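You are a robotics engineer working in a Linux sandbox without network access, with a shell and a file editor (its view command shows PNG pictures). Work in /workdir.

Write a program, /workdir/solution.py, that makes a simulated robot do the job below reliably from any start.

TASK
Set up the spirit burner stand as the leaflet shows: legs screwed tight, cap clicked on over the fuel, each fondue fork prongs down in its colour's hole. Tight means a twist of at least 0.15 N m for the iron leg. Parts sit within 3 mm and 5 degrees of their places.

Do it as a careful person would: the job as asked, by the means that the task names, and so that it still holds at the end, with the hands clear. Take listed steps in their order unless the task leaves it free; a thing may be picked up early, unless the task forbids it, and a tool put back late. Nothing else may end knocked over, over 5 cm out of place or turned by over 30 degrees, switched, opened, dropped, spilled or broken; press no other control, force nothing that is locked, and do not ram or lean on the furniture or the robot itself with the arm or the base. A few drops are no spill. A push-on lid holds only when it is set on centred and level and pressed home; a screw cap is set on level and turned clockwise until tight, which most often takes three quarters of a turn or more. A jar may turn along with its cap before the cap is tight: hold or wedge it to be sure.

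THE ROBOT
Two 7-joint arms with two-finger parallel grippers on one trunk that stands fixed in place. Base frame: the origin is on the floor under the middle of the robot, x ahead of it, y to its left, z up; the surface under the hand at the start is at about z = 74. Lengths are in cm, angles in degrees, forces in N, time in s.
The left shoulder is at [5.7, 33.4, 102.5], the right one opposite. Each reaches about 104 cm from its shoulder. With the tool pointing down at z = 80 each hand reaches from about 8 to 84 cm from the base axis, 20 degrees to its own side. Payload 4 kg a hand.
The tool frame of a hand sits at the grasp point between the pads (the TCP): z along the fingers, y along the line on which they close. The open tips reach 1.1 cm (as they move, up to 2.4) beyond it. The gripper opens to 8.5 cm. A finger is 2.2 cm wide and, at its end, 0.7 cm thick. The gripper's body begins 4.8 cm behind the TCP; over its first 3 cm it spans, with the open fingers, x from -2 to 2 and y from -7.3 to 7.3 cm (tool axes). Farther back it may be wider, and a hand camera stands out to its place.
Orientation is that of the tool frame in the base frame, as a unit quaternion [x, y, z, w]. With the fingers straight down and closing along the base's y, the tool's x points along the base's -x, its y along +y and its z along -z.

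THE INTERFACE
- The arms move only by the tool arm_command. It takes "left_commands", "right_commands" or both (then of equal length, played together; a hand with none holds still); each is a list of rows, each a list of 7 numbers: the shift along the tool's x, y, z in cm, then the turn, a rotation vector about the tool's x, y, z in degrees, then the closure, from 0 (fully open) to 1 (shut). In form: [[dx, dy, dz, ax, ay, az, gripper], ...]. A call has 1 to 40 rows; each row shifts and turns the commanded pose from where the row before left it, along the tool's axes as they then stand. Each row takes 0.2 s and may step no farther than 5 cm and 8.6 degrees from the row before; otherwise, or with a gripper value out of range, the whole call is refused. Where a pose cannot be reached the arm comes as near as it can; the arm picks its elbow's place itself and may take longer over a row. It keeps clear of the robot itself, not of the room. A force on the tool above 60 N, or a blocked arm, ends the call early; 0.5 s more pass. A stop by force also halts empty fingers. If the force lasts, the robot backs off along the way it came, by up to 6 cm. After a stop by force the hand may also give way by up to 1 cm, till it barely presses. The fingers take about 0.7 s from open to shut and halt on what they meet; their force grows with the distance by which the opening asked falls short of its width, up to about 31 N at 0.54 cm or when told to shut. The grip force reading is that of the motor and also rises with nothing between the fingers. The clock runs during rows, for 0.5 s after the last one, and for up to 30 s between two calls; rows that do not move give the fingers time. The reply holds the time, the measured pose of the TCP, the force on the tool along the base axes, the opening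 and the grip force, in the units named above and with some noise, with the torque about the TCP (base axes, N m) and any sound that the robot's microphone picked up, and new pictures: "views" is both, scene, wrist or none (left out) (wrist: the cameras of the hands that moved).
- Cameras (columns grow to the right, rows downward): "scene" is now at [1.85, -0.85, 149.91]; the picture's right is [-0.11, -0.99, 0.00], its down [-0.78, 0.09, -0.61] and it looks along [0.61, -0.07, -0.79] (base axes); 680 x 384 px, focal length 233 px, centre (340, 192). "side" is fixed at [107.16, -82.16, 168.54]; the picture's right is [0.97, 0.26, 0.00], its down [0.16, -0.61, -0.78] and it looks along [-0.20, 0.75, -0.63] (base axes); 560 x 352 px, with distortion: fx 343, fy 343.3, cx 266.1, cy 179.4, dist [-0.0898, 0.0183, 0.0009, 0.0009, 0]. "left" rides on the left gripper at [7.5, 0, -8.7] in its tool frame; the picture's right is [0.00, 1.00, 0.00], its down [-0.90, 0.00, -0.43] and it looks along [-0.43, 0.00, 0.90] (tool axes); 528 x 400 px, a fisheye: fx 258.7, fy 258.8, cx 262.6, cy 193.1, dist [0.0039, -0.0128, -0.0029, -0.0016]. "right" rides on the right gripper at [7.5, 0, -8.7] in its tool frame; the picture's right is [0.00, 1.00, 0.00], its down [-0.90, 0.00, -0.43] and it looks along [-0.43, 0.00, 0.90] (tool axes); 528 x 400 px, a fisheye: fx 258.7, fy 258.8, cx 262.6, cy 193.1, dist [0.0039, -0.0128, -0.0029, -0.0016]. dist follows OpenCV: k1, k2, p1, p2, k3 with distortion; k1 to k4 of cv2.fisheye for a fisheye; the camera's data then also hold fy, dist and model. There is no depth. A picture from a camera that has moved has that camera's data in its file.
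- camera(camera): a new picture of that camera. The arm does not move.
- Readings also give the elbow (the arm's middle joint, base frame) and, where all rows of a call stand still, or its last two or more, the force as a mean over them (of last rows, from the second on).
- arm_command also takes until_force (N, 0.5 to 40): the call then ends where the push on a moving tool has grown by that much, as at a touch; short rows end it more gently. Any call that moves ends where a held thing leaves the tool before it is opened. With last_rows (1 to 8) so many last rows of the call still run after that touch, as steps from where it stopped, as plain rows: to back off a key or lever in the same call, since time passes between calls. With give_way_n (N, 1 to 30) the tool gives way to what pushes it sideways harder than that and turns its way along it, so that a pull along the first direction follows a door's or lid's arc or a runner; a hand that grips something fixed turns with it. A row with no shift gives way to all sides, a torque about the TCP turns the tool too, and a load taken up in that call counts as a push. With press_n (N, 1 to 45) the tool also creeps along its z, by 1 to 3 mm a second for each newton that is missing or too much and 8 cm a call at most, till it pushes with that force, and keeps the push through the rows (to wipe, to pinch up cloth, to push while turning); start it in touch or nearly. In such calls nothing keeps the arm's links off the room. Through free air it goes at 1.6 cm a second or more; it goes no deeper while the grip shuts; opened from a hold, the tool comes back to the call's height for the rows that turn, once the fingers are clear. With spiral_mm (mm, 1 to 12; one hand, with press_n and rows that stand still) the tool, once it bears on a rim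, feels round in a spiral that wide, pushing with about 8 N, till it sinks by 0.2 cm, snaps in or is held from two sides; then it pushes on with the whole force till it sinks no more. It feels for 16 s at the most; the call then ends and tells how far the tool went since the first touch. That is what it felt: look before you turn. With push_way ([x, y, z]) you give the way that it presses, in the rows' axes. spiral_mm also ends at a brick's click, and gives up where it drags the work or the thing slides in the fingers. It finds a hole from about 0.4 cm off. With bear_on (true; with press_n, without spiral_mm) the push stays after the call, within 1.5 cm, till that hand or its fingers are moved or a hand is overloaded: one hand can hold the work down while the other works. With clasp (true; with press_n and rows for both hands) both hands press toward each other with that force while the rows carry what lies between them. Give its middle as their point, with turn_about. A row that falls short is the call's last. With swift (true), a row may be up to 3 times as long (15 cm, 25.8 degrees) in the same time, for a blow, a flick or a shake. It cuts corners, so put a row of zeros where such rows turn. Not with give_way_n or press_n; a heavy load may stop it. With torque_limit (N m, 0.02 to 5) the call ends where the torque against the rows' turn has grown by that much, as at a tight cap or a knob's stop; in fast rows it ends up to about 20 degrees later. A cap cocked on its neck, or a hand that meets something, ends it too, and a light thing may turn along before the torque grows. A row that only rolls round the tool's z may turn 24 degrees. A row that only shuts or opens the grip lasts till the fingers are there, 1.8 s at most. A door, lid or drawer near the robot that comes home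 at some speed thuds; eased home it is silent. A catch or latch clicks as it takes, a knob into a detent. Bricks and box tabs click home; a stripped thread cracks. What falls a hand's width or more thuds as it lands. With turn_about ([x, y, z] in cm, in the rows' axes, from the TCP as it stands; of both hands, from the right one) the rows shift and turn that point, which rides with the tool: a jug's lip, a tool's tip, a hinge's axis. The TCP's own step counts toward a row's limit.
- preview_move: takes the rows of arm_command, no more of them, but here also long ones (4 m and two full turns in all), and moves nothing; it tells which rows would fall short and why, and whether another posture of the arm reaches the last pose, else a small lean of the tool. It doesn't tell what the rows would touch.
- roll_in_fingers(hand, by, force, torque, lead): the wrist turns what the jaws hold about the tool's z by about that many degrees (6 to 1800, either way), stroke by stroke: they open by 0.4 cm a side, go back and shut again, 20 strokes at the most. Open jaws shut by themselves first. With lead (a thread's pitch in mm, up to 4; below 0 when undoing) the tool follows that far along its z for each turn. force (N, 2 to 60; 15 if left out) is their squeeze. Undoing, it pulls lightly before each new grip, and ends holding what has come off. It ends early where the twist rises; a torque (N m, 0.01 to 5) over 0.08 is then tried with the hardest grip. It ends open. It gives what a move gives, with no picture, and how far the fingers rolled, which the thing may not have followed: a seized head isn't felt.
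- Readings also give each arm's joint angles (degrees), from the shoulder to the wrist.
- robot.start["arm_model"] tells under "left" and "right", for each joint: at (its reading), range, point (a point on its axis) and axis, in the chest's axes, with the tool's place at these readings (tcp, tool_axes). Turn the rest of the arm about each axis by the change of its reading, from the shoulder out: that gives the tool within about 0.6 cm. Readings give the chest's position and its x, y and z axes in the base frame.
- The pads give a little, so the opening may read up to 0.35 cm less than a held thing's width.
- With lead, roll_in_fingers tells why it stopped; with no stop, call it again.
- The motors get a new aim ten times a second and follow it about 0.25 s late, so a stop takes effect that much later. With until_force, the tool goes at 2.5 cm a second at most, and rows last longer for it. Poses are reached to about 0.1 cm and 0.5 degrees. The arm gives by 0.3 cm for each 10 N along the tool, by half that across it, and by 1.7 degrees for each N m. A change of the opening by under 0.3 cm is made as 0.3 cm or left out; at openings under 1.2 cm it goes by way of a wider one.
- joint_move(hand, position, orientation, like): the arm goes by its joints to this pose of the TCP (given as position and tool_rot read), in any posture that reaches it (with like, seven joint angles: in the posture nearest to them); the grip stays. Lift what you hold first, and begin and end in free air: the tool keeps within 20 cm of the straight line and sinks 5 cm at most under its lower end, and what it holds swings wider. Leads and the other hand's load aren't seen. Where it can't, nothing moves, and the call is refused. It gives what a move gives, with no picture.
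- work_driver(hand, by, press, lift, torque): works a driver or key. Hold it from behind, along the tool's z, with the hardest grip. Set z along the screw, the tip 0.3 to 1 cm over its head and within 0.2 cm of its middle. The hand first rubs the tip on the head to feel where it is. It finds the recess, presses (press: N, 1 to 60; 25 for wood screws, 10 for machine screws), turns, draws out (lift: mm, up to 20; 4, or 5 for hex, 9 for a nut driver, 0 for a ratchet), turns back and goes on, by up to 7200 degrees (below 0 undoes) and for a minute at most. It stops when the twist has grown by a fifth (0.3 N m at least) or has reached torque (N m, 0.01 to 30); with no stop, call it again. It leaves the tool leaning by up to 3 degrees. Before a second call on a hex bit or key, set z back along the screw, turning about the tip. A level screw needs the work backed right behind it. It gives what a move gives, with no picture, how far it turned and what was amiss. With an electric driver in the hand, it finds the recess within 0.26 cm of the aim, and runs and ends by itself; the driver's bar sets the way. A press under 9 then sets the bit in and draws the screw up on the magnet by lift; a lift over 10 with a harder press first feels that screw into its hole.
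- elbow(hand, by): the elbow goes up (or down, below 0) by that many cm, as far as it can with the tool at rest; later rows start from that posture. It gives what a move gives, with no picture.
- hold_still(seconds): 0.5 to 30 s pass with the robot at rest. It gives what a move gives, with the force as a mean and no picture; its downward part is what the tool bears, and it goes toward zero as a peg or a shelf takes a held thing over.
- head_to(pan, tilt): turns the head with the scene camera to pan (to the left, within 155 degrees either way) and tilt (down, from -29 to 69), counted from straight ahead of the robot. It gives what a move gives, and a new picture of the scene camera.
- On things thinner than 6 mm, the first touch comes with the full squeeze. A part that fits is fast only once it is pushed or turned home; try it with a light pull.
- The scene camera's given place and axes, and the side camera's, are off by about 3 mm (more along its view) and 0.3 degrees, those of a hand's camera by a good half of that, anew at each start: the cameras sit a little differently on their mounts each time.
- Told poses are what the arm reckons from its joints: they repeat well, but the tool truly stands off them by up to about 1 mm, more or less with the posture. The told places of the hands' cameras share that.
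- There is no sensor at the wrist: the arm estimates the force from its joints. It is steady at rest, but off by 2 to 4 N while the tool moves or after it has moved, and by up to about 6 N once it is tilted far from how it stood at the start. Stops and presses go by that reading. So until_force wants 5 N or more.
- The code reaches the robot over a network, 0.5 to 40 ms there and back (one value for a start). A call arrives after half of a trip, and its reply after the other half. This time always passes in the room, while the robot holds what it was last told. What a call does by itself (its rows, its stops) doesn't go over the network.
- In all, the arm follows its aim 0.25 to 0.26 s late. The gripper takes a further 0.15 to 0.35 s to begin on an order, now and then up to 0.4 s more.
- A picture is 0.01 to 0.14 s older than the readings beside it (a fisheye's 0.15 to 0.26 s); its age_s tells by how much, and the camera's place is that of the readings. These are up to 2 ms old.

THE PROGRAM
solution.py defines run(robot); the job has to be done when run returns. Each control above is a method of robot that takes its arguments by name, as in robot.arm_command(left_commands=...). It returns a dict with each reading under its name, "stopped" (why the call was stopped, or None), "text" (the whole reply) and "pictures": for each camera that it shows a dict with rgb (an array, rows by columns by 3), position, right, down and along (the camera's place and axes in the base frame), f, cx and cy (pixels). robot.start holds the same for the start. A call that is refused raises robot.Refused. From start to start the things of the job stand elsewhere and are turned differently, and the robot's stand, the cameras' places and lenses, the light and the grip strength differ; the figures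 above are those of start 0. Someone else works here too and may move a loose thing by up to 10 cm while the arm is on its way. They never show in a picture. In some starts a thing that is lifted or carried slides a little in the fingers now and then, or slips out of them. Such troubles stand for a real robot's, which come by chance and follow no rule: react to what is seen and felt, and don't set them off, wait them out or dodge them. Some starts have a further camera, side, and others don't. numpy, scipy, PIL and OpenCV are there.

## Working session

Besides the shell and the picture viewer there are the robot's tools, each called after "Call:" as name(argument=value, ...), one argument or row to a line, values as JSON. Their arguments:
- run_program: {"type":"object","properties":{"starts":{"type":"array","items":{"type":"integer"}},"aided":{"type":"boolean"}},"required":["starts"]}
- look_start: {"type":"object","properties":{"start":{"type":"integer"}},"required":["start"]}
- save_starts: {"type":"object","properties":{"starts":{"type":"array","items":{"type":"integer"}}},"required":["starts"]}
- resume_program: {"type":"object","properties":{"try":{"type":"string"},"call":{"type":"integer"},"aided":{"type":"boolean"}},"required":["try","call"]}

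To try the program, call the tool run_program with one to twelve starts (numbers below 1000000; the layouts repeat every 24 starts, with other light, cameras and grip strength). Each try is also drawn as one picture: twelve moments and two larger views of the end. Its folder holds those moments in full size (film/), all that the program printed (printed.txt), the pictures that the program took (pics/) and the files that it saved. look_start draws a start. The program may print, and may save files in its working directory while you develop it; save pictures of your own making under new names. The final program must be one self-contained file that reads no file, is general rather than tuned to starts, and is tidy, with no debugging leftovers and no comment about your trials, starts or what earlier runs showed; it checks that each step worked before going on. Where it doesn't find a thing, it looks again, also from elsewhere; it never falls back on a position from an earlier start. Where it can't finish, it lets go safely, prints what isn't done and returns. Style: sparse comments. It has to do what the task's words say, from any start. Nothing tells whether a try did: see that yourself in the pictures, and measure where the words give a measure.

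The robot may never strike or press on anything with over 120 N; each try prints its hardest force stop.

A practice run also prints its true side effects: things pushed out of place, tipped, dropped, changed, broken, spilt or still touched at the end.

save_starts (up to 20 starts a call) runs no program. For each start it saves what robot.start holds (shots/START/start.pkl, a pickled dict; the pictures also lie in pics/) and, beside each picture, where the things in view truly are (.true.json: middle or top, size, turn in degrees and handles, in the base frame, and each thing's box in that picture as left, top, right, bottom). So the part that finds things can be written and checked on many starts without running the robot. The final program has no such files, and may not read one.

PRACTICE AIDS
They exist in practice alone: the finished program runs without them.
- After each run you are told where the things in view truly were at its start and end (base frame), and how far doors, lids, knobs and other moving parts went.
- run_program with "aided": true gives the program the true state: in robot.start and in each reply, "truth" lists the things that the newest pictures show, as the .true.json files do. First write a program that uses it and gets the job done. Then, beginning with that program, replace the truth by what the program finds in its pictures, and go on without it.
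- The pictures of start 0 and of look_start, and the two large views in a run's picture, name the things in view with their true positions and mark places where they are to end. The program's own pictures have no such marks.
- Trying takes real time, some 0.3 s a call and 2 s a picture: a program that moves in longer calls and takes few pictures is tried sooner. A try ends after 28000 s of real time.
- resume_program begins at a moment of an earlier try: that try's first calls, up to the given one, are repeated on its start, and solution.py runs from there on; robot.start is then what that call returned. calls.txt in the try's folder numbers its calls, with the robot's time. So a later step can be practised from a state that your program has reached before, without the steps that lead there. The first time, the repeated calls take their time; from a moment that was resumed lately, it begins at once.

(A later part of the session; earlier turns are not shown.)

```bash
cd /workdir && cat src/k_handler.py src/l_job.py
```

```text
class Handler:
    """Picks parts up, carries them and sets them down."""

    def __init__(self, world, sight, chooser):
        self.world, self.sight, self.chooser = world, sight, chooser

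    def reach_for(self, part, plan):
        """Brings the open fingers around the part, looking on the way if it is loose."""
        arm = plan.arm
        arm.other.park()
        arm.grip(plan.hold.gape)
        arm.travel(plan.above_part)
        planned, jaws = part.pose @ plan.grip, hand_spheres(plan.hold.gape)
        for distance in (3.5, 0.0, None):
            found = part.home or self.sight.locate(part, arm.look(), 0 if distance is None else 13)
            if not found and distance is not None:
                part.sure = False
                raise Failed(f"the {part.name} is not where it was")
            tool = part.pose @ plan.grip
            room = arm.planner.hand_room(tool.p[None], tool.R[None], jaws, self.chooser.skipped(part))[0][0]
            if norm(tool.p - planned.p) > 0.4 + 0.4 * (distance or 0) or norm(tool.twist_to(planned)) > 8 or room < 0:
                raise Failed(f"the {part.name} has moved")
            planned = tool
            if distance is not None and arm.line(tool.back(distance), 0.8, until_force=9):
                part.sure = False
                raise Failed(f"the fingers met something at the {part.name}")
        arm.settle(planned)

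    def grasp(self, part, plan):
        arm = plan.arm
        part.spoilt.append(plan.grip)
        self.reach_for(part, plan)
        arm.grip(0)
        if abs(arm.opening - plan.hold.width) > 0.4 or arm.opening < 0.18:
            part.sure = False
            raise Failed(f"the fingers missed the {part.name}")
        part.spoilt.pop()

    def take(self, part, plan):
        self.grasp(part, plan)
        part.upset &= bool(part.pose.z[2] < 0.7)
        part.home, plan.arm.load = None, Load(part, plan.grip.inverse(), plan.hold)

    def pick(self, part, plan):
        arm = plan.arm
        self.take(part, plan)
        arm.line(arm.pose + LIFT * UP, 1.0)
        view = arm.look()
        self.check_load(arm, view)
        if isinstance(part, Fork) and part.is_reversed(part.pose, view):
            arm.load.in_tool = part.spun(arm.load.in_tool)
            raise Failed(f"the {part.name} is held the wrong way round")

    def check_load(self, arm, view):
        """Measures how the part lies in the fingers, where it slides mostly downward, a fork lengthwise."""
        load = arm.load
        part, before, across = load.part, view.tool @ load.in_tool, view.tool.R[:, 1]
        level = unit(np.cross(across, -UP))
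        axes = before.R if isinstance(part, Fork) else np.c_[level, across, np.cross(level, across)]
        pads = Pose(view.tool.back(0.8 - finger_tip(arm.opening)).p, axes)
        before = part.trued(before, view, pads)
        fit = self.sight.fit(part, [view], before, part.steady, NARROW, pads)
        for drop in (0, 0.8, 1.6, 3.2, -0.8, -1.6) if fit.score < 0.85 else ():
            slid = self.sight.fit(part, [view], before + drop * pads.z, part.sliding, WIDE, pads)
            fit = slid if slid.score > fit.score + 0.12 else fit
            if fit.score > 0.7:
                break
        seen = part.trued(fit.pose if fit.score > 0.4 else before, view, pads)
        load.in_tool = view.tool.inverse() @ seen
        part.pose = arm.pose @ load.in_tool

    def bring_to(self, arm, pose):
        """Moves the held part straight to this pose, stopping at a touch."""
        return arm.line(pose @ arm.load.in_tool.inverse(), 1.0, until_force=9)

    def lower(self, arm, pose, entry):
        """Lowers the held part till it bears on something; returns how far above the pose that is."""
        tool, above = pose @ arm.load.in_tool.inverse(), (entry + 0.3) * UP
        if not (self.bring_to(arm, pose + above) or arm.settle(tool + above)):
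            arm.line(tool + -0.6 * UP, 0.14, until_force=6)
        return arm.load.part.pose.p[2] - pose.p[2]

    def feel(self, arm):
        """Feels round for the seat; tells whether the part sank in or is held from two sides."""
        down = arm.pose.R.T @ -UP
        reply = arm.rows(np.zeros((8, 6)), press_n=7, spiral_mm=3, push_way=down.tolist())
        return "held from two sides" in reply["text"]

    def let_go(self, arm):
        load = arm.load
        arm.release(min(load.hold.width + load.part.play, load.hold.gape))
        arm.line(arm.pose.back(HOVER - 2), 1.5)

    def set_down(self, plan):
        arm, part = plan.arm, plan.arm.load.part
        arm.travel(plan.above_goal, plan.way)
        self.check_load(arm, arm.look())
        if self.lower(arm, plan.goal + plan.drop * UP, 0.3) > 0.8:
            self.world.cluttered.append(part.centre)
            raise Failed(f"the {part.name} met something on the way down")
        self.let_go(arm)
        part.pose = plan.goal
        part.sure = self.sight.locate(part, arm.look())

    def move(self, part, plan):
        """Takes the part to a place on the table."""
        self.pick(part, plan)
        self.set_down(plan)

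    def put_aside(self, arm):
        """Lays the held part on a free spot or, failing that, on whatever is under it."""
        part = arm.load.part
        arm.line(arm.pose + 5 * UP, 1.0, until_force=12)
        self.check_load(arm, arm.look())
        plan = self.chooser.way_down(arm)
        try:
            if plan:
                self.set_down(plan)
        finally:
            if arm.load:
                arm.line(Pose(at_height(arm.pose.p, TABLE), arm.pose.R), 0.4, until_force=6)
                self.let_go(arm)
                part.dropped()

    def drag(self, plan):
        arm, board = plan.arm, self.world.board
        shift = plan.goal.p - board.pose.p
        self.grasp(board, plan)
        start = arm.pose
        arm.line(start + shift, 0.5, until_force=25)
        self.world.put(board, board.pose + (arm.pose.p - start.p) * [1, 1, 0])
        arm.grip(plan.hold.gape)
        arm.line(arm.pose.back(HOVER), 1.5)
        board.sure = False
        self.sight.locate(board, arm.look())


class Step:
    """A part and its place on the anchor.

    It is lowered from rise, can first meet something at entry and is in when under leeway, all above that place.
    """

    def __init__(self, part, anchor, place, rise, entry, leeway, finish=None):
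        self.part, self.anchor, self.place, self.finish = part, anchor, place, finish
        self.rise, self.entry, self.leeway = rise, entry, leeway
        self.finished, self.regrips = False, 0

    @property
    def pose(self):
        return self.anchor.pose @ self.place

    def goal(self):
        poses = self.part.places(self.pose)
        # Seen along their row, the forks hide each other.
        hidden = [isinstance(self.part, Fork) and abs(wrap(pose.yaw - self.anchor.pose.yaw - 90, 180)) < 20
                  for pose in poses]
        return Goal(poses, self.rise, isinstance(self.part, Leg), 2.0 * np.array(hidden))

    def is_met(self, extra_height=0.0):
        """Whether the part, as last seen, is in its place."""
        part, off = self.part, self.pose.inverse() @ self.part.pose
        return (norm(off.p[:2]) < part.tolerance and -part.tolerance - 0.1 < off.p[2] < part.tolerance + extra_height
                and between(off.z, UP) < 10 and abs(wrap(off.yaw, part.symmetry)) < 4.5)


class Job:
    def __init__(self, robot):
        self.link, self.world = Link(robot), World()
        self.arms = left, right = [Arm(hand, self.link, self.world) for hand in HANDS]
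        left.other, right.other = right, left
        self.sight, self.chooser = Sight(self.world, self.arms), Chooser(self.world, self.arms)
        self.finder = Finder(self.link, self.world, self.arms, self.sight, self.chooser)
        self.handler = Handler(self.world, self.sight, self.chooser)
        world, board = self.world, self.world.board
        self.steps = [Step(world.cup, board, flat(2 * UP), 9, 0.7, 0.4),
                      Step(world.tin, world.cup, flat(0.4 * UP), 9, 2.0, 1.1),
                      Step(world.cap, world.cup, flat(1.4 * UP), 9, 1.8, 0.4, self.click),
                      *(Step(leg, board, flat(stud), 5.5, 0.8, 0.66, self.screw)
                        for leg, stud in zip(world.legs, Board.studs)),
                      Step(world.ring, board, flat(10.5 * UP), 4.5, 0.9, 0.45),
                      Step(world.pot, world.ring, flat(0.82 * UP), 4.5, 0.8, 0.4),
                      *(Step(fork, board, flat(Board.holes[fork.colour] - 5 * UP), 8, 5, 2.0, self.prop)
                        for fork in world.forks)]

    def run(self):
        tasks = [("look over the table", self.begin),
                 *((f"fit the {step.part.name}", lambda step=step: self.fit(step)) for step in self.steps),
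                 ("check the stand", self.review)]
        for number, (name, task) in enumerate(tasks):
            if not self.insist(task):
                print("Not done:", "; ".join(name for name, _ in tasks[number:]))
                break
        self.insist(self.stand_clear)

    def insist(self, task, attempts=14):
        for _ in range(attempts):
            try:
                task()
                return True
            except Exception as trouble:
                print(f"{self.link.readings['clock']:.0f} s: {trouble}")
                self.recover()
        return False

    def recover(self):
        for arm in self.arms:
            try:
                if arm.load and not arm.load.fast:
                    self.handler.put_aside(arm)
                elif not arm.is_parked:
                    arm.release(min(arm.opening + 1.5, 8.5))
                    arm.line(arm.pose.back(5), 1.5, until_force=12)
            except Exception as trouble:
                print(trouble)

    def stand_clear(self):
        for arm in self.arms:
            arm.park()

    def begin(self):
        for arm in self.arms:
            if not arm.is_parked:
                arm.line(Pose(at_height(arm.pose.p, 107), arm.pose.R))
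                arm.look()
        view = self.finder.head_view()
        for arm in self.arms:
            arm.look()
        self.sight.find_table(view)
        self.finder.find_leaflet()

    def fetch_board(self):
        """Slides the board nearer if a hand could not turn a leg on every stud."""
        world, chooser = self.world, self.chooser
        for _ in range(8):
            self.finder.find(world.board)
            if chooser.stretch(world.board.pose) < 72.2 or all(leg.home for leg in world.legs):
                return
            shift, in_the_way = chooser.board_shift()
            if not in_the_way:
                self.handler.drag(chooser.drag(shift))
                continue
            part = in_the_way[0]
            plan = chooser.staging(part, part.laid, False, keep_out=chooser.board_sweep(shift))
            if not plan:
                raise Failed(f"the {part.name} cannot be moved out of the board's way")
            self.handler.move(part, plan)
        raise Failed("the board does not come within reach")

    def way_to(self, step):
        """A transfer that takes the part to its place, after moving it to where that can be done."""
        part, chooser = step.part, self.chooser
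        for _ in range(7):
            self.finder.find(part)
            goal, is_fork = step.goal(), isinstance(part, Fork)
            lies = not is_fork and part.pose.z[2] < 0.7
            plan = None if lies else chooser.transfer(part, goal, True)
            if plan:
                return plan
            plan = chooser.staging(part, part.laid if is_fork else part.stood, lies, goal)
            plan = plan or lies and chooser.staging(part, part.laid, False)
            if plan:
                self.handler.move(part, plan)
            elif not self.make_room(part, step.pose.p):
                break
        part.sure = False
        raise Failed(f"no way is found to bring the {part.name} to its place")

    def make_room(self, part, place):
        """Moves away the loose part that is nearest to this one or to its place; tells whether it could."""
        def gap(points):
            return np.minimum(norm((points - part.centre)[..., :2]), norm((points - place)[..., :2])).min(-1) - 13

        loose = [other for other in self.world.known([part]) if isinstance(other, Part) and other.home is None]
        for other in sorted(loose, key=lambda other: gap(other.pose @ other.skin)):
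            plan = gap(other.pose @ other.skin) < 0 and self.chooser.staging(other, other.laid, False, keep_out=gap)
            if plan:
                self.handler.move(other, plan)
                return True
        return False

    def fit(self, step):
        part, world, handler = step.part, self.world, self.handler
        self.finder.refresh()
        self.fetch_board()
        if part is world.pot:
            step.place = flat(step.place.p, world.board.pose.yaw + 230 - world.ring.pose.yaw)
        part.hints += [step.pose] * step.finished
        self.finder.find(part)
        if (step.finished or not isinstance(part, (Cap, Leg))) and step.is_met():
            return self.fasten(step)
        step.finished, on_stud = False, isinstance(part, Leg) and step.is_met(step.leeway)
        plan = self.way_to(step)
        arm, step.place = plan.arm, step.anchor.pose.inverse() @ plan.goal
        if on_stud:
            handler.take(part, plan)
        else:
            handler.pick(part, plan)
            self.check_hold(arm.load)
            arm.travel(plan.above_goal, plan.way)
            self.link.sounds.clear()
            self.insert(arm, step)
        if step.finish:
            step.finish(arm)
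        step.finished = True
        handler.let_go(arm)
        if isinstance(part, Fork):
            self.straighten(step)
        else:
            self.verify(step, arm.look())

    def check_hold(self, load):
        if isinstance(load.part, Leg) and load.slide > 1.1:
            raise Failed(f"the {load.part.name} has slid too far to be screwed in")

    def insert(self, arm, step):
        part, handler = step.part, self.handler
        for beyond in (0, 0, 0.2, -0.2):
            self.aim(arm, step)
            height = handler.lower(arm, step.pose + beyond * unit(np.cross(arm.pose.R[:, 1], UP)), step.entry)
            if -0.5 < height < step.leeway:
                return
            if 0 < height < step.entry + 0.5 and not isinstance(part, Fork):
                on_stud = handler.feel(arm) and isinstance(part, Leg)
                if part.pose.p[2] - step.pose.p[2] < step.leeway + 0.25 * on_stud:
                    return
            arm.line(arm.pose + (step.pose.p[2] + step.rise - part.pose.p[2]) * UP)
        raise Failed(f"the {part.name} does not go into its place")

    def aim(self, arm, step):
        """Measures the held part and its place, from above it and again from close over it."""
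        world, part, anchor, views = self.world, step.part, step.anchor, []
        for height in (None, step.entry + 1.0):
            if height is not None:
                self.handler.bring_to(arm, step.pose + height * UP)
            view = arm.look()
            self.handler.check_load(arm, view)
            self.check_hold(arm.load)
            for solid in part.solids:
                view.hide(part.pose @ solid.skin())
            views.append(view)
            if not self.follow_board(views, [part]):
                world.board.sure = False
                if not self.sight.locate(world.board, view):
                    raise Failed("the board is not where it was")
                views = [view]
            if anchor is not world.board:
                expected = world.board.pose @ anchor.home
                fit = self.sight.fit(anchor, views, expected, [0.06, 0.06, 0, 0, 0, 0], (2.5, 2), skip=[part])
                anchor.pose = fit.pose if fit.score > 0.5 else anchor.pose

    def follow_board(self, views, skip=()):
        """Corrects the board's pose, which should not have changed much; false if it is plainly not there."""
        board = self.world.board
        fit = self.sight.fit(board, views, board.pose, [0.3, 0.3, 0, 0, 0, 1], (10, *NARROW), skip=skip)
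        if fit.score > 0.5:
            self.world.put(board, fit.pose)
        return fit.score > 0.5 or fit.count < 40

    def fasten(self, step):
        """From now on the part goes along with the board."""
        part = step.part
        part.pose = part.pose if isinstance(part, (Pot, Fork)) else step.pose
        part.home = self.world.board.pose.inverse() @ part.pose

    def verify(self, step, view=None):
        """Checks by sight that the part has stayed in its place; returns the view that shows it."""
        part, used = step.part, []
        for _ in range(4):
            part.pose, part.home = step.pose, None
            if view is None:
                arm, joints = self.chooser.viewpoint(part, used)
                if arm is None:
                    break
                view = self.finder.view_from(arm, joints)
            if self.follow_board([view]):
                part.pose = step.pose
                if self.sight.locate(part, view, 0) and step.is_met():
                    self.fasten(step)
                    return view
            used.append(view.pose.p)
            view = None
        part.sure = self.world.board.sure = False
        raise Failed(f"the {part.name} is not seen in its place")

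    def review(self):
        """Looks at the parts that stand loose and rights them, in rounds, as righting one may disturb another."""
        view = None
        for step in self.steps * 3:
            if step.part.home is None:
                view = self.fit(step)
            elif isinstance(step.part, (Pot, Fork)):
                view = self.verify(step, view)
                if isinstance(step.part, Fork) and step.part.lean > 4.5:
                    view = self.straighten(step)

    def click(self, arm):
        for force in (32, 42):
            if "snap" not in " ".join(self.link.sounds):
                arm.rows(np.zeros((8, 6)), press_n=force)
        if "snap" not in " ".join(self.link.sounds):
            raise Failed("the cap does not click")
        arm.line(arm.pose + 0.05 * UP)

    def screw(self, arm):
        """Turns the leg till it is tight; between bouts the fingers go back to the middle of its collar."""
        arm.load.fast, height = True, self.world.board.pose.p[2] + Board.studs[0, 2] + Leg.collar + 1.5
        for bout in range(5):
            text = arm.call("roll_in_fingers", hand=arm.hand, by=1800, force=25, torque=0.22, lead=0.8)["text"]
            slip = re.search(r"at about ([\d.]+) N m", text)
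            if "rose to the torque" in text or bout > 1 and slip and float(slip[1]) > 0.165:
                return
            if abs(arm.pose.p[2] - height) > 0.4:
                arm.grip(Leg.width + 0.8)
                arm.line(Pose(at_height(arm.pose.p, height), arm.pose.R), 0.5, until_force=9)
        raise Failed("the leg does not get tight")

    def prop(self, arm):
        """Brings the fork's points to the side of the hole on which it leans, so that it stays upright."""
        fork, pads = arm.load.part.pose, arm.load.in_tool.inverse() @ (1.7 * UP)
        aside = 0.046 * pads[2] * unit(np.cross(arm.pose.R[:, 1], UP))
        for shift in (0.4 * UP, aside + 0.4 * UP, aside + 0.05 * UP):
            self.handler.bring_to(arm, fork + shift)

    def straighten(self, step):
        """Measures the fork's lean and, while that is too much, takes it by its handle and props it anew."""
        fork, handler = step.part, self.handler
        self.verify(step)
        while fork.lean > 4.3 and step.regrips < 4:
            plan = self.chooser.regrip(fork)
            if not plan:
                return
            step.regrips += 1
            handler.take(fork, plan)
            handler.lower(plan.arm, step.pose, 0.1)
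            self.prop(plan.arm)
            handler.let_go(plan.arm)
            self.verify(step)
```

```bash
cd /workdir && cat src/g_arm.py src/j_finder.py; sed -n 1,226p src/f_plan.py
```

```text
class Slipped(Failed):
    pass


class Link:
    """The robot, with its newest readings."""

    def __init__(self, robot):
        self.robot, self.readings, self.sounds = robot, dict(robot.start), []

    def call(self, control, **arguments):
        try:
            reply = getattr(self.robot, control)(**arguments)
        except self.robot.Refused as refusal:
            raise Failed(f"{control} was refused: {refusal}") from None
        self.readings.update(reply)
        if reply.get("heard"):
            self.sounds.append(str(reply["heard"]))
        return reply


GRIPPER_LINES = np.array([
    ((0.7, -4.26, 1.04), (-0.4, -4.26, 1.04), Y), ((-1.01, -4.26, 0.16), (-1.02, -4.26, -2.05), Y),
    ((0.86, -5.48, -0.26), (0.78, -5.54, -1.92), -Y), ((1.27, -7.28, -4.52), (1.23, -7.09, -6.33), -Y),
    ((1.93, -2.75, -5.18), (1.97, -2.27, -5.74), Y), ((1.92, -3.51, -6.04), (1.9, -2.88, -6.79), -Y),
    ((-1.08, -6.04, -5.06), (-1.1, -5.87, -6.39), Y), ((1.36, -1.31, -5.07), (1.36, -0.79, -5.07), UP),
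    ((1.35, -0.53, -5.12), (1.39, -0.13, -5.25), UP)])
GRIPPER_EDGES = np.concatenate([segment(a, b, outward, DARK, norm(a - b) / 5.5)
                                for a, b, outward in np.r_[GRIPPER_LINES, GRIPPER_LINES * [1, -1, 1]]])


class Arm:
    def __init__(self, hand, link, world):
        start = link.readings
        chest = Pose(start["chest position"], np.array(start["chest axes"]).T)
        self.hand, self.link, self.world = hand, link, world
        self.planner = Planner(hand, Kinematics(start["arm_model"][hand], chest), world)
        self.other, self.load = None, None
        self.closure = 1 - min(self.opening / 8.5, 1)
        self.mount, self.own_views = MOUNT, []
        self.rng = np.random.default_rng(1)

    def read(self, name):
        return np.array(self.link.readings[f"{self.hand}_{name}"], float)

    @property
    def pose(self):
        return Pose(self.read("position"), Rotation.from_quat(self.read("tool_rot")).as_matrix())

    @property
    def joints(self):
        return self.read("joint angles")

    @property
    def opening(self):
        return float(self.read("opening"))

    @property
    def is_parked(self):
        return joint_distance(self.joints, self.planner.parked) < 15

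    def spheres(self, joints=None):
        points, radii, _, _ = self.planner.links((self.joints if joints is None else joints)[None])
        return np.c_[points[0], radii]

    def call(self, control, **arguments):
        reply = self.link.call(control, **arguments)
        if self.load and not self.load.fast:
            part = self.load.part
            if self.opening < 0.6 * self.load.hold.width - 0.1:
                self.load = None
                part.dropped()
                raise Slipped(f"the {part.name} slipped out of the fingers")
            part.pose = self.pose @ self.load.in_tool
        return reply

    def rows(self, rows, **options):
        rows = [[*map(float, row), float(self.closure)] for row in rows]
        for first in range(0, len(rows), 40):
            reply = self.call("arm_command", **{f"{self.hand}_commands": rows[first:first + 40]}, **options)
            if reply["stopped"]:
                break
        return reply

    def line(self, goal, step=2.0, **options):
        """Moves straight; tells whether it was stopped on the way."""
        start = self.pose
        twist, shift = start.twist_to(goal), goal.p - start.p
        count = int(max(norm(shift) / step, norm(twist) / 6)) + 1
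        rows = [[*start.toward(goal, i / count).R.T @ shift / count, *twist / count] for i in range(count)]
        return bool(self.rows(rows, **options)["stopped"])

    def settle(self, goal):
        """Works off what the last move left over; tells whether the tool bears on something."""
        free = self.read("force")
        for _ in range(4):
            if norm(goal.p - self.pose.p) < 0.025 and norm(self.pose.twist_to(goal)) < 0.15:
                break
            self.line(goal)
            if norm(self.read("force") - free) > 9:
                return True
        return False

    def grip(self, opening):
        self.closure = float(np.clip(1 - opening / 8.5, 0, 1))
        self.rows(np.zeros((2, 6)))

    def release(self, opening):
        self.load = None
        self.grip(opening)

    def travel(self, goal, planned=()):
        """Goes to these joint angles by a free way; where a swing fails, by another."""
        for attempt in range(4):
            if joint_distance(self.joints, goal) < 0.3:
                return
            roadmap = Roadmap(self.planner, self.joints, goal, self.opening, self.load, self.other.spheres())
            way, planned = roadmap.route(self.rng, planned), ()
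            try:
                if not way:
                    raise Failed(f"the {self.hand} arm finds no free way")
                for stop in way:
                    for q in np.linspace(self.joints, stop, attempt + 2)[1:]:
                        self.swing(q)
                return
            except Failed as trouble:
                if isinstance(trouble, Slipped) or attempt == 3:
                    raise

    def swing(self, q):
        pose = self.planner.pose(q)
        reply = self.call("joint_move", hand=self.hand, position=pose.p.tolist(), like=q.tolist(),
                          orientation=Rotation.from_matrix(pose.R).as_quat().tolist())
        if reply["stopped"]:
            raise Failed(f"the {self.hand} arm was stopped: {reply['stopped']}")

    def park(self):
        if not self.is_parked:
            self.travel(self.planner.parked)

    def look(self):
        self.call("hold_still", seconds=0.5)
        picture = self.call("camera", camera=self.hand)["pictures"][self.hand]
        if self.opening > 8.45 and len(self.own_views) < 8:
            self.calibrate(picture)
        return View(picture, self.mount, self.opening)

    def calibrate(self, picture):
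        """Finds how the camera sits on the hand from the open gripper's outline."""
        view = View(picture)
        view.pose = MOUNT
        self.own_views.append(view)
        slack = [0.25, 0.25, 0.3, 0.2, 0.2, 0.2]
        fit = Fit(self.own_views, lambda eye: GRIPPER_EDGES, HERE, slack, (18, 10, 5, 3, 2), HERE)
        if fit.score > 0.5:
            self.mount = fit.pose.inverse() @ MOUNT


class Finder:
    """Moves the head and the hands so as to see things."""

    def __init__(self, link, world, arms, sight, chooser):
        self.link, self.world, self.arms, self.sight, self.chooser = link, world, arms, sight, chooser

    def head_view(self, pan=0, tilt=52):
        for arm in self.arms:
            arm.park()
        self.link.call("head_to", pan=pan, tilt=tilt)
        return View(self.link.call("camera", camera="scene")["pictures"]["scene"])

    def view_from(self, arm, joints):
        arm.other.park()
        if arm.opening < 8.45:
            arm.grip(8.5)
        arm.travel(joints)
        return arm.look()

    def inspect(self, thing, looks=2, reach=13):
        """Looks at the thing's place from close by; tells whether it is there."""
        used = []
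        for _ in range(looks):
            arm, joints = self.chooser.viewpoint(thing, used)
            if arm is None:
                break
            view = self.view_from(arm, joints)
            used.append(view.pose.p)
            if self.sight.locate(thing, view, reach):
                return True
        return False

    def wide_views(self):
        """Views of the table, first by the head and then by the hands."""
        for pan, tilt in ((0, 52), (25, 48), (-25, 48)):
            yield self.head_view(pan, tilt)
        for x, y in ((50, 42), (78, 38), (78, 0), (52, 0), (50, -42), (78, -38)):
            tools = [aimed_at(vec(x, y, TABLE), 42, yaw, tilt) for yaw in range(0, 360, 30) for tilt in (-25, -5, 15)]
            arm, joints = self.chooser.best_posture(tools, [between(tool.R @ MOUNT.z, -UP) / 15 for tool in tools])
            if arm is not None:
                yield self.view_from(arm, joints)

    def confirm(self, thing):
        """Checks the thing's supposed places one after the other."""
        guesses = ([thing.pose] if thing.pose is not None else []) + thing.hints
        thing.hints = []
        for guess in guesses:
            self.world.put(thing, guess)
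            if self.inspect(thing):
                return True
            thing.refuted.append(guess)
        thing.pose = None
        return False

    def seek(self, thing):
        """Looks all over the table for a thing; tells whether it is found."""
        for least in (0.55, 0.4):
            thing.refuted = []
            for view in self.wide_views():
                self.sight.survey(view, [thing], least)
                if self.confirm(thing):
                    return True
        return False

    def find(self, thing):
        if not (thing.sure or self.confirm(thing) or self.seek(thing)):
            raise Failed(f"the {thing.name} is nowhere to be seen")

    def find_leaflet(self):
        """Looks with the hands too unless the head sees it plainly; takes the sighting that the views bear out best."""
        leaflet, views, found = self.world.leaflet, [], []
        for view in self.wide_views():
            views.append(view)
            found.append(self.sight.leaflet_in(view))
            if found[-1][0] > PLAIN and view.tool is None:
                break
        scores = [score * self.sight.fit(leaflet, views, pose, leaflet.slack, NARROW).score for score, pose in found]
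        leaflet.pose = found[np.argmax(scores)][1]

    def refresh(self):
        """Looks over the table, closely at whatever is not where it was, and everywhere for what is missing."""
        view = self.head_view()
        score, pose = self.sight.leaflet_in(view)
        if score > PLAIN:
            self.world.leaflet.pose = pose
        self.sight.survey(view)
        unsure = [thing for thing in self.world.known([self.world.leaflet, self.world.rest]) if not thing.sure]
        for thing in sorted(unsure, key=lambda thing: thing.centre[1]):
            self.confirm(thing)
        for thing in [self.world.board, *self.world.parts]:
            if thing.pose is None:
                self.seek(thing)


SWIVELS = (-30, -5, -55, -80, 20)
TRUNK = (Solid([-25, -17, 0], [9, 17, 165]), drum(7, 0, 109, (6, 33.3)), drum(7, 0, 109, (6, -33.3)))
PALM = np.array([(0, y, -6.8, 2.3) for y in (-1, 1)]
                + [(x, y, -10.4, 3.3) for x in (-2.7, 1.3) for y in (-1.6, 1.6)]
                + [(x, 0, -10.4, 2.9) for x in (5.5, 8)]
                + [(x, y, -15.2, 3.5) for x in (2, 5) for y in (-2.2, 2.2)]
                + [(0, 0, -15, 5), (0, 0, -19.5, 5.2), (0, 0, -24, 5.5)])
ROUGH_HAND = np.array([(0, 0, -3, 6.5), (2, 0, -12, 9), (0, 0, -22, 7)])


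def hand_spheres(opening, load=None):
    """Rows of x, y, z and radius in the tool frame: both fingers, the palm and what is held."""
    half, tip = opening / 2, finger_tip(opening)
    finger = np.array([(x, half + 0.38, tip - z, 0.38) for x in (-0.85, 0, 0.85) for z in (0.28, 1.4, 2.7)]
                      + [(0, half + 0.8, tip - 1.7, 0.7), (0, half + 0.9, tip - 3.1, 0.8),
                         (-0.8, half + 1, tip - 4.8, 1.3), (0.8, half + 1, tip - 4.8, 1.3),
                         (0, half + 2, tip - 5.2, 1.5), (0, half / 2 + 3.3, -6.3, 2.1)])
    held = np.zeros((0, 4)) if load is None else np.c_[load.in_tool @ load.part.skin, 0 * load.part.skin[:, 0]]
    return np.concatenate([finger, finger * [1, -1, 1, 1], PALM, held])


def carried(spheres, p, R):
    return p[..., None, :] + spheres[:, :3] @ np.swapaxes(R, -1, -2)


class Load:
    def __init__(self, part, in_tool, hold):
        self.part, self.in_tool, self.hold, self.fast = part, in_tool, hold, False
        self.gripped = in_tool

    @property
    def slide(self):
        return norm(self.in_tool @ self.part.pivot - self.gripped @ self.part.pivot)


class Planner:
    """Finds postures and ways for one arm among the things and past the other arm."""

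    def __init__(self, hand, chain, world):
        self.chain, self.world = chain, world
        side = 1 if hand == "left" else -1
        self.parked = self.like(Pose([34, 56 * side, 107], tool_axes(100 * side)), vec(0, 0, -30, 0, 0, 90, 0))

    def pose(self, q):
        _, _, p, R = self.chain.forward(q[None])
        return Pose(p[0], R[0])

    def like(self, pose, q):
        """The joint angles for a pose in the same posture as q."""
        return self.chain.inverse(pose.p[None], pose.R[None], q[2], q[5] < 0)[0][0]

    def links(self, q):
        """Spheres along the upper arm, forearm and hand, and the tool's pose."""
        joints, _, p, R = self.chain.forward(q)
        shoulder, elbow, wrist = (joints[:, None, j] for j in (1, 3, 5))
        upper = shoulder + (elbow - shoulder) * vec(0.3, 0.55, 0.8, 1)[:, None]
        fore = elbow + (wrist - elbow) * vec(0.25, 0.5, 0.75, 1)[:, None]
        radii = np.r_[8, 8, 8, 8.5, 7, 7, 7, 7.5, ROUGH_HAND[:, 3]]
        return np.concatenate([upper, fore, carried(ROUGH_HAND, p, R)], 1), radii, p, R

    def arm_room(self, q, others):
        points, radii, p, R = self.links(q)
        gap = self.world.room(points[:, 2:8], radii[2:8])
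        for solid in TRUNK:
            gap = np.minimum(gap, (solid.distance(HERE, points[:, 5:]) - radii[5:]).min(1))
        gap = np.minimum(gap, (points[:, :8, 2] - radii[:8]).min(1) - TABLE - 4)
        own = norm(points[:, 8:, None] - points[:, None, :2]) - radii[8:, None] - radii[:2]
        other = norm(points[:, :, None] - others[:, :3]) - radii[:, None] - others[:, 3]
        return np.min([gap, own.min((1, 2)), other.min((1, 2)) - 1], 0), p, R

    def hand_room(self, p, R, spheres, skip, most=4.0):
        points = carried(spheres, p, R)
        return self.world.room(points, spheres[:, 3], skip, most), (points[..., 2] - spheres[:, 3]).min(-1) - TABLE

    def postures(self, runs, hands, others, near, skip=()):
        """The cost and the first joint angles of the best posture that lasts through each run of poses.

        Hands gives, for each pose of a run, the hand's spheres and the room that they need.
        """
        p, R = (np.array([[getattr(pose, key) for pose in run] for run in runs]) for key in "pR")
        cost, best = np.full(len(runs), np.inf), np.zeros((len(runs), 7))
        span = norm(p + R @ self.chain.wrist_in_tool - self.chain.points[1])
        live = np.flatnonzero(((span > 25) & (span < 72.7)).all(1))
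        tight = np.zeros(len(runs))
        for i, (spheres, need) in enumerate(hands):
            gap, height = self.hand_room(p[live, i], R[live, i], spheres, skip)
            tight[live] = np.maximum(tight[live], 0.6 / (0.3 + np.maximum(gap - need, 0)))
            live = live[(gap >= need) & (height > -0.05)]
        for swivel, flip in itertools.product(SWIVELS if len(live) else (), (False, True)):
            q, exact = self.chain.inverse(p[live].reshape(-1, 3), R[live].reshape(-1, 3, 3), swivel, flip)
            q, exact = q.reshape(len(live), -1, 7), exact.reshape(len(live), -1).all(1)
            margin, bend = self.chain.margin(q).min((1, 2)), np.abs(q[..., 5]).min(1)
            good = np.flatnonzero(exact & (margin > 3) & (bend > 12) & (np.ptp(q, axis=1).max(1) < 45))
            if not len(good):
                continue
            gap = self.arm_room(q[good].reshape(-1, 7), others)[0].reshape(len(good), -1).min(1)
            price = (12 / margin[good] + 12 / bend[good] + abs(swivel + 30) / 60 + 0.4 * flip + tight[live[good]]
                     + joint_distance(q[good, 0], near) / 200 + np.where(gap > 0.5, 1 / (0.5 + np.abs(gap)), np.inf))
            better = price < cost[live[good]]
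            cost[live[good[better]]], best[live[good[better]]] = price[better], q[good[better], 0]
        return cost, best


class Roadmap:
    """Ways between two postures, through postures around them; each link is checked when first needed."""

    def __init__(self, planner, start, goal, opening, load, others):
        self.planner, self.spheres, self.load, self.others = planner, hand_spheres(opening, load), load, others
        self.nodes, self.known = np.array([start, goal]), {}
        self.at_ends, self.ends = self.measures(self.nodes)
        self.wanted = vec(10, 1, 3 if load else 9, self.at_ends[:, 3].min() - 6)

    def measures(self, q):
        """The hand's and the arm's room, the height over the table and how level the load is; the tool's place."""
        arm_gap, p, R = self.planner.arm_room(q, self.others)
        gap, height = self.planner.hand_room(p, R, self.spheres, [self.load.part] if self.load else [], 10.0)
        lean = np.zeros(len(q))
        if self.load and isinstance(self.load.part, (Round, Ring, Pot)):
            lean = np.degrees(np.arccos(np.clip((R @ self.load.in_tool.z)[:, 2], -1, 1)))
        return np.c_[gap, arm_gap, height, -lean], p

    def room(self, q):
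        """The hand's room in each posture, 0 in a bad one; less is asked near the ends."""
        found, p = self.measures(q)
        away = norm(p[:, None] - self.ends)[..., None]
        ramps = self.at_ends + vec(-0.3, -0.3, -0.3, 99) + vec(0.12, 0.05, 0.3, 0) * away
        enough = found >= np.minimum(self.wanted, ramps.min(1))
        return np.where(enough[:, 0], 10, found[:, 0]) * enough[:, 1:].all(1)

    def add(self, p, R, swivel, flip):
        chain = self.planner.chain
        q, exact = chain.inverse(p, R, swivel, flip)
        q = q[exact & (chain.margin(q).min(1) > 3) & (np.abs(q[:, 5]) > 8) & (np.abs(p[:, 1]) < 64)]
        self.nodes = np.r_[self.nodes, q[self.room(q) > 1] if len(q) else q]

    def add_exits(self, q):
        """Postures above one, and back along its fingers."""
        pose = self.planner.pose(q)
        p = np.array([pose.back(back).p + up * UP for back in (0, 6, 12) for up in (0, 4, 9, 15, 22, 30)][1:])
        self.add(p, np.broadcast_to(pose.R, (len(p), 3, 3)), q[2], q[5] < 0)

    def scatter(self, count, rng):
        """Postures above and around the straight way between the ends."""
        start, goal = self.nodes[:2]
        a, b = self.planner.pose(start), self.planner.pose(goal)
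        part, turned = np.clip(rng.uniform(-0.3, 1.3, count) + rng.normal(0, 0.15, (2, count)), 0, 1)
        wild = (rng.random(count) < 0.6) * rng.random(count)
        p = a.p + part[:, None] * (b.p - a.p) + wild[:, None] * rng.normal(0, 14, (count, 3)) * [1, 1, 0]
        p[:, 2] = np.minimum(p[:, 2] + 34 * rng.random(count) ** 2, 122)
        R = np.where((rng.random(count) < 0.5)[:, None, None],
                     a.R @ Rotation.from_rotvec(turned[:, None] * a.twist_to(b), degrees=True).as_matrix(),
                     self.planner.chain.forward(start + turned[:, None] * (goal - start))[3])
        R = Rotation.from_rotvec((wild ** 2 * rng.uniform(-4, 4, count))[:, None] * UP).as_matrix() @ R
        swivel = start[2] + part * (goal[2] - start[2]) + wild * rng.normal(0, 25, count)
        self.add(p, R, swivel, np.where(rng.random(count) < part, goal[5], start[5]) < 0)

    def shortest(self, least):
        """The corners of the shortest way with that much room, or None."""
        length = joint_distance(self.nodes[:, None], self.nodes)
        length = 12 + length + length ** 2 / 300
        length[:, self.room(self.nodes) < least] = np.inf
        for (i, j), room in self.known.items():
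            length[i, j] = length[j, i] = length[i, j] if room >= least else np.inf
        for _ in range(60):
            before = dijkstra(length, indices=1, return_predecessors=True)[1]
            if before[0] < 0:
                break
            way = [0]
            while way[-1] != 1:
                way.append(before[way[-1]])
            for i, j in zip(way, way[1:]):
                if (i, j) not in self.known:
                    self.known[i, j] = self.room(joint_line(*self.nodes[[i, j]])).min()
                if self.known[i, j] < least:
                    length[i, j] = length[j, i] = np.inf
                    near = joint_distance(self.nodes[:, None], self.nodes[[i, j]]) < 25
                    length[np.ix_(near[:, 0], near[:, 1])] += 5
                    length[np.ix_(near[:, 1], near[:, 0])] += 5
                    break
            else:
                return self.nodes[way]
        return None

    def tightened(self, way, least):
        for i in [*range(1, len(way) - 1)] * 2:
            direct = joint_line(way[i - 1], way[i + 1])
            pull = direct[np.argmin(joint_distance(direct, way[i]))] - way[i]
            for corner in way[i] + vec(0.7, 0.45, 0.2)[:, None] * pull:
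                if self.room(np.r_[joint_line(way[i - 1], corner), joint_line(corner, way[i + 1])]).min() >= least:
                    way[i] = corner
                    break
        return way

    def stops(self, way):
        """Postures along the way, the closer together the less room there is: a long swing strays."""
        found = []
        for q in map(joint_line, way, way[1:]):
            stride = 6 + 5 * np.clip((self.measures(q)[0][:, :3] + [0, 6, 0]).min(1), 0, 10)
            done = np.r_[0, np.cumsum(joint_distance(q[0], q[1]) / stride[1:])]
            parts = np.interp(np.linspace(0, done[-1], int(done[-1]) + 2)[1:], done, np.linspace(0, 1, len(q)))
            found += list(q[0] + parts[:, None] * (q[-1] - q[0]))
        return found

    def route(self, rng, planned=()):
        """The postures to pass through, those planned if they still serve; none if no way is found."""
        way = [self.nodes[0], *planned]
        if planned and self.room(np.concatenate(list(map(joint_line, way, way[1:])))).min() > 1.2:
            return planned
        self.add_exits(self.nodes[0])
        self.add_exits(self.nodes[1])
        for least, count in ((4, 100), (4, 200), (3, 200), (2, 200), (2, 200), (1.5, 300), (1.2, 300)):
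            self.scatter(count, rng)
            way = self.shortest(least)
            if way is not None:
                return self.stops(self.tightened(way, least))
        return []


def joint_distance(a, b):
    return norm((a - b) * [1, 1, 0.6, 0.8, 0.5, 0.6, 0.35])


def joint_line(a, b):
    return np.linspace(a, b, int(joint_distance(a, b) / 1.5) + 3)
```

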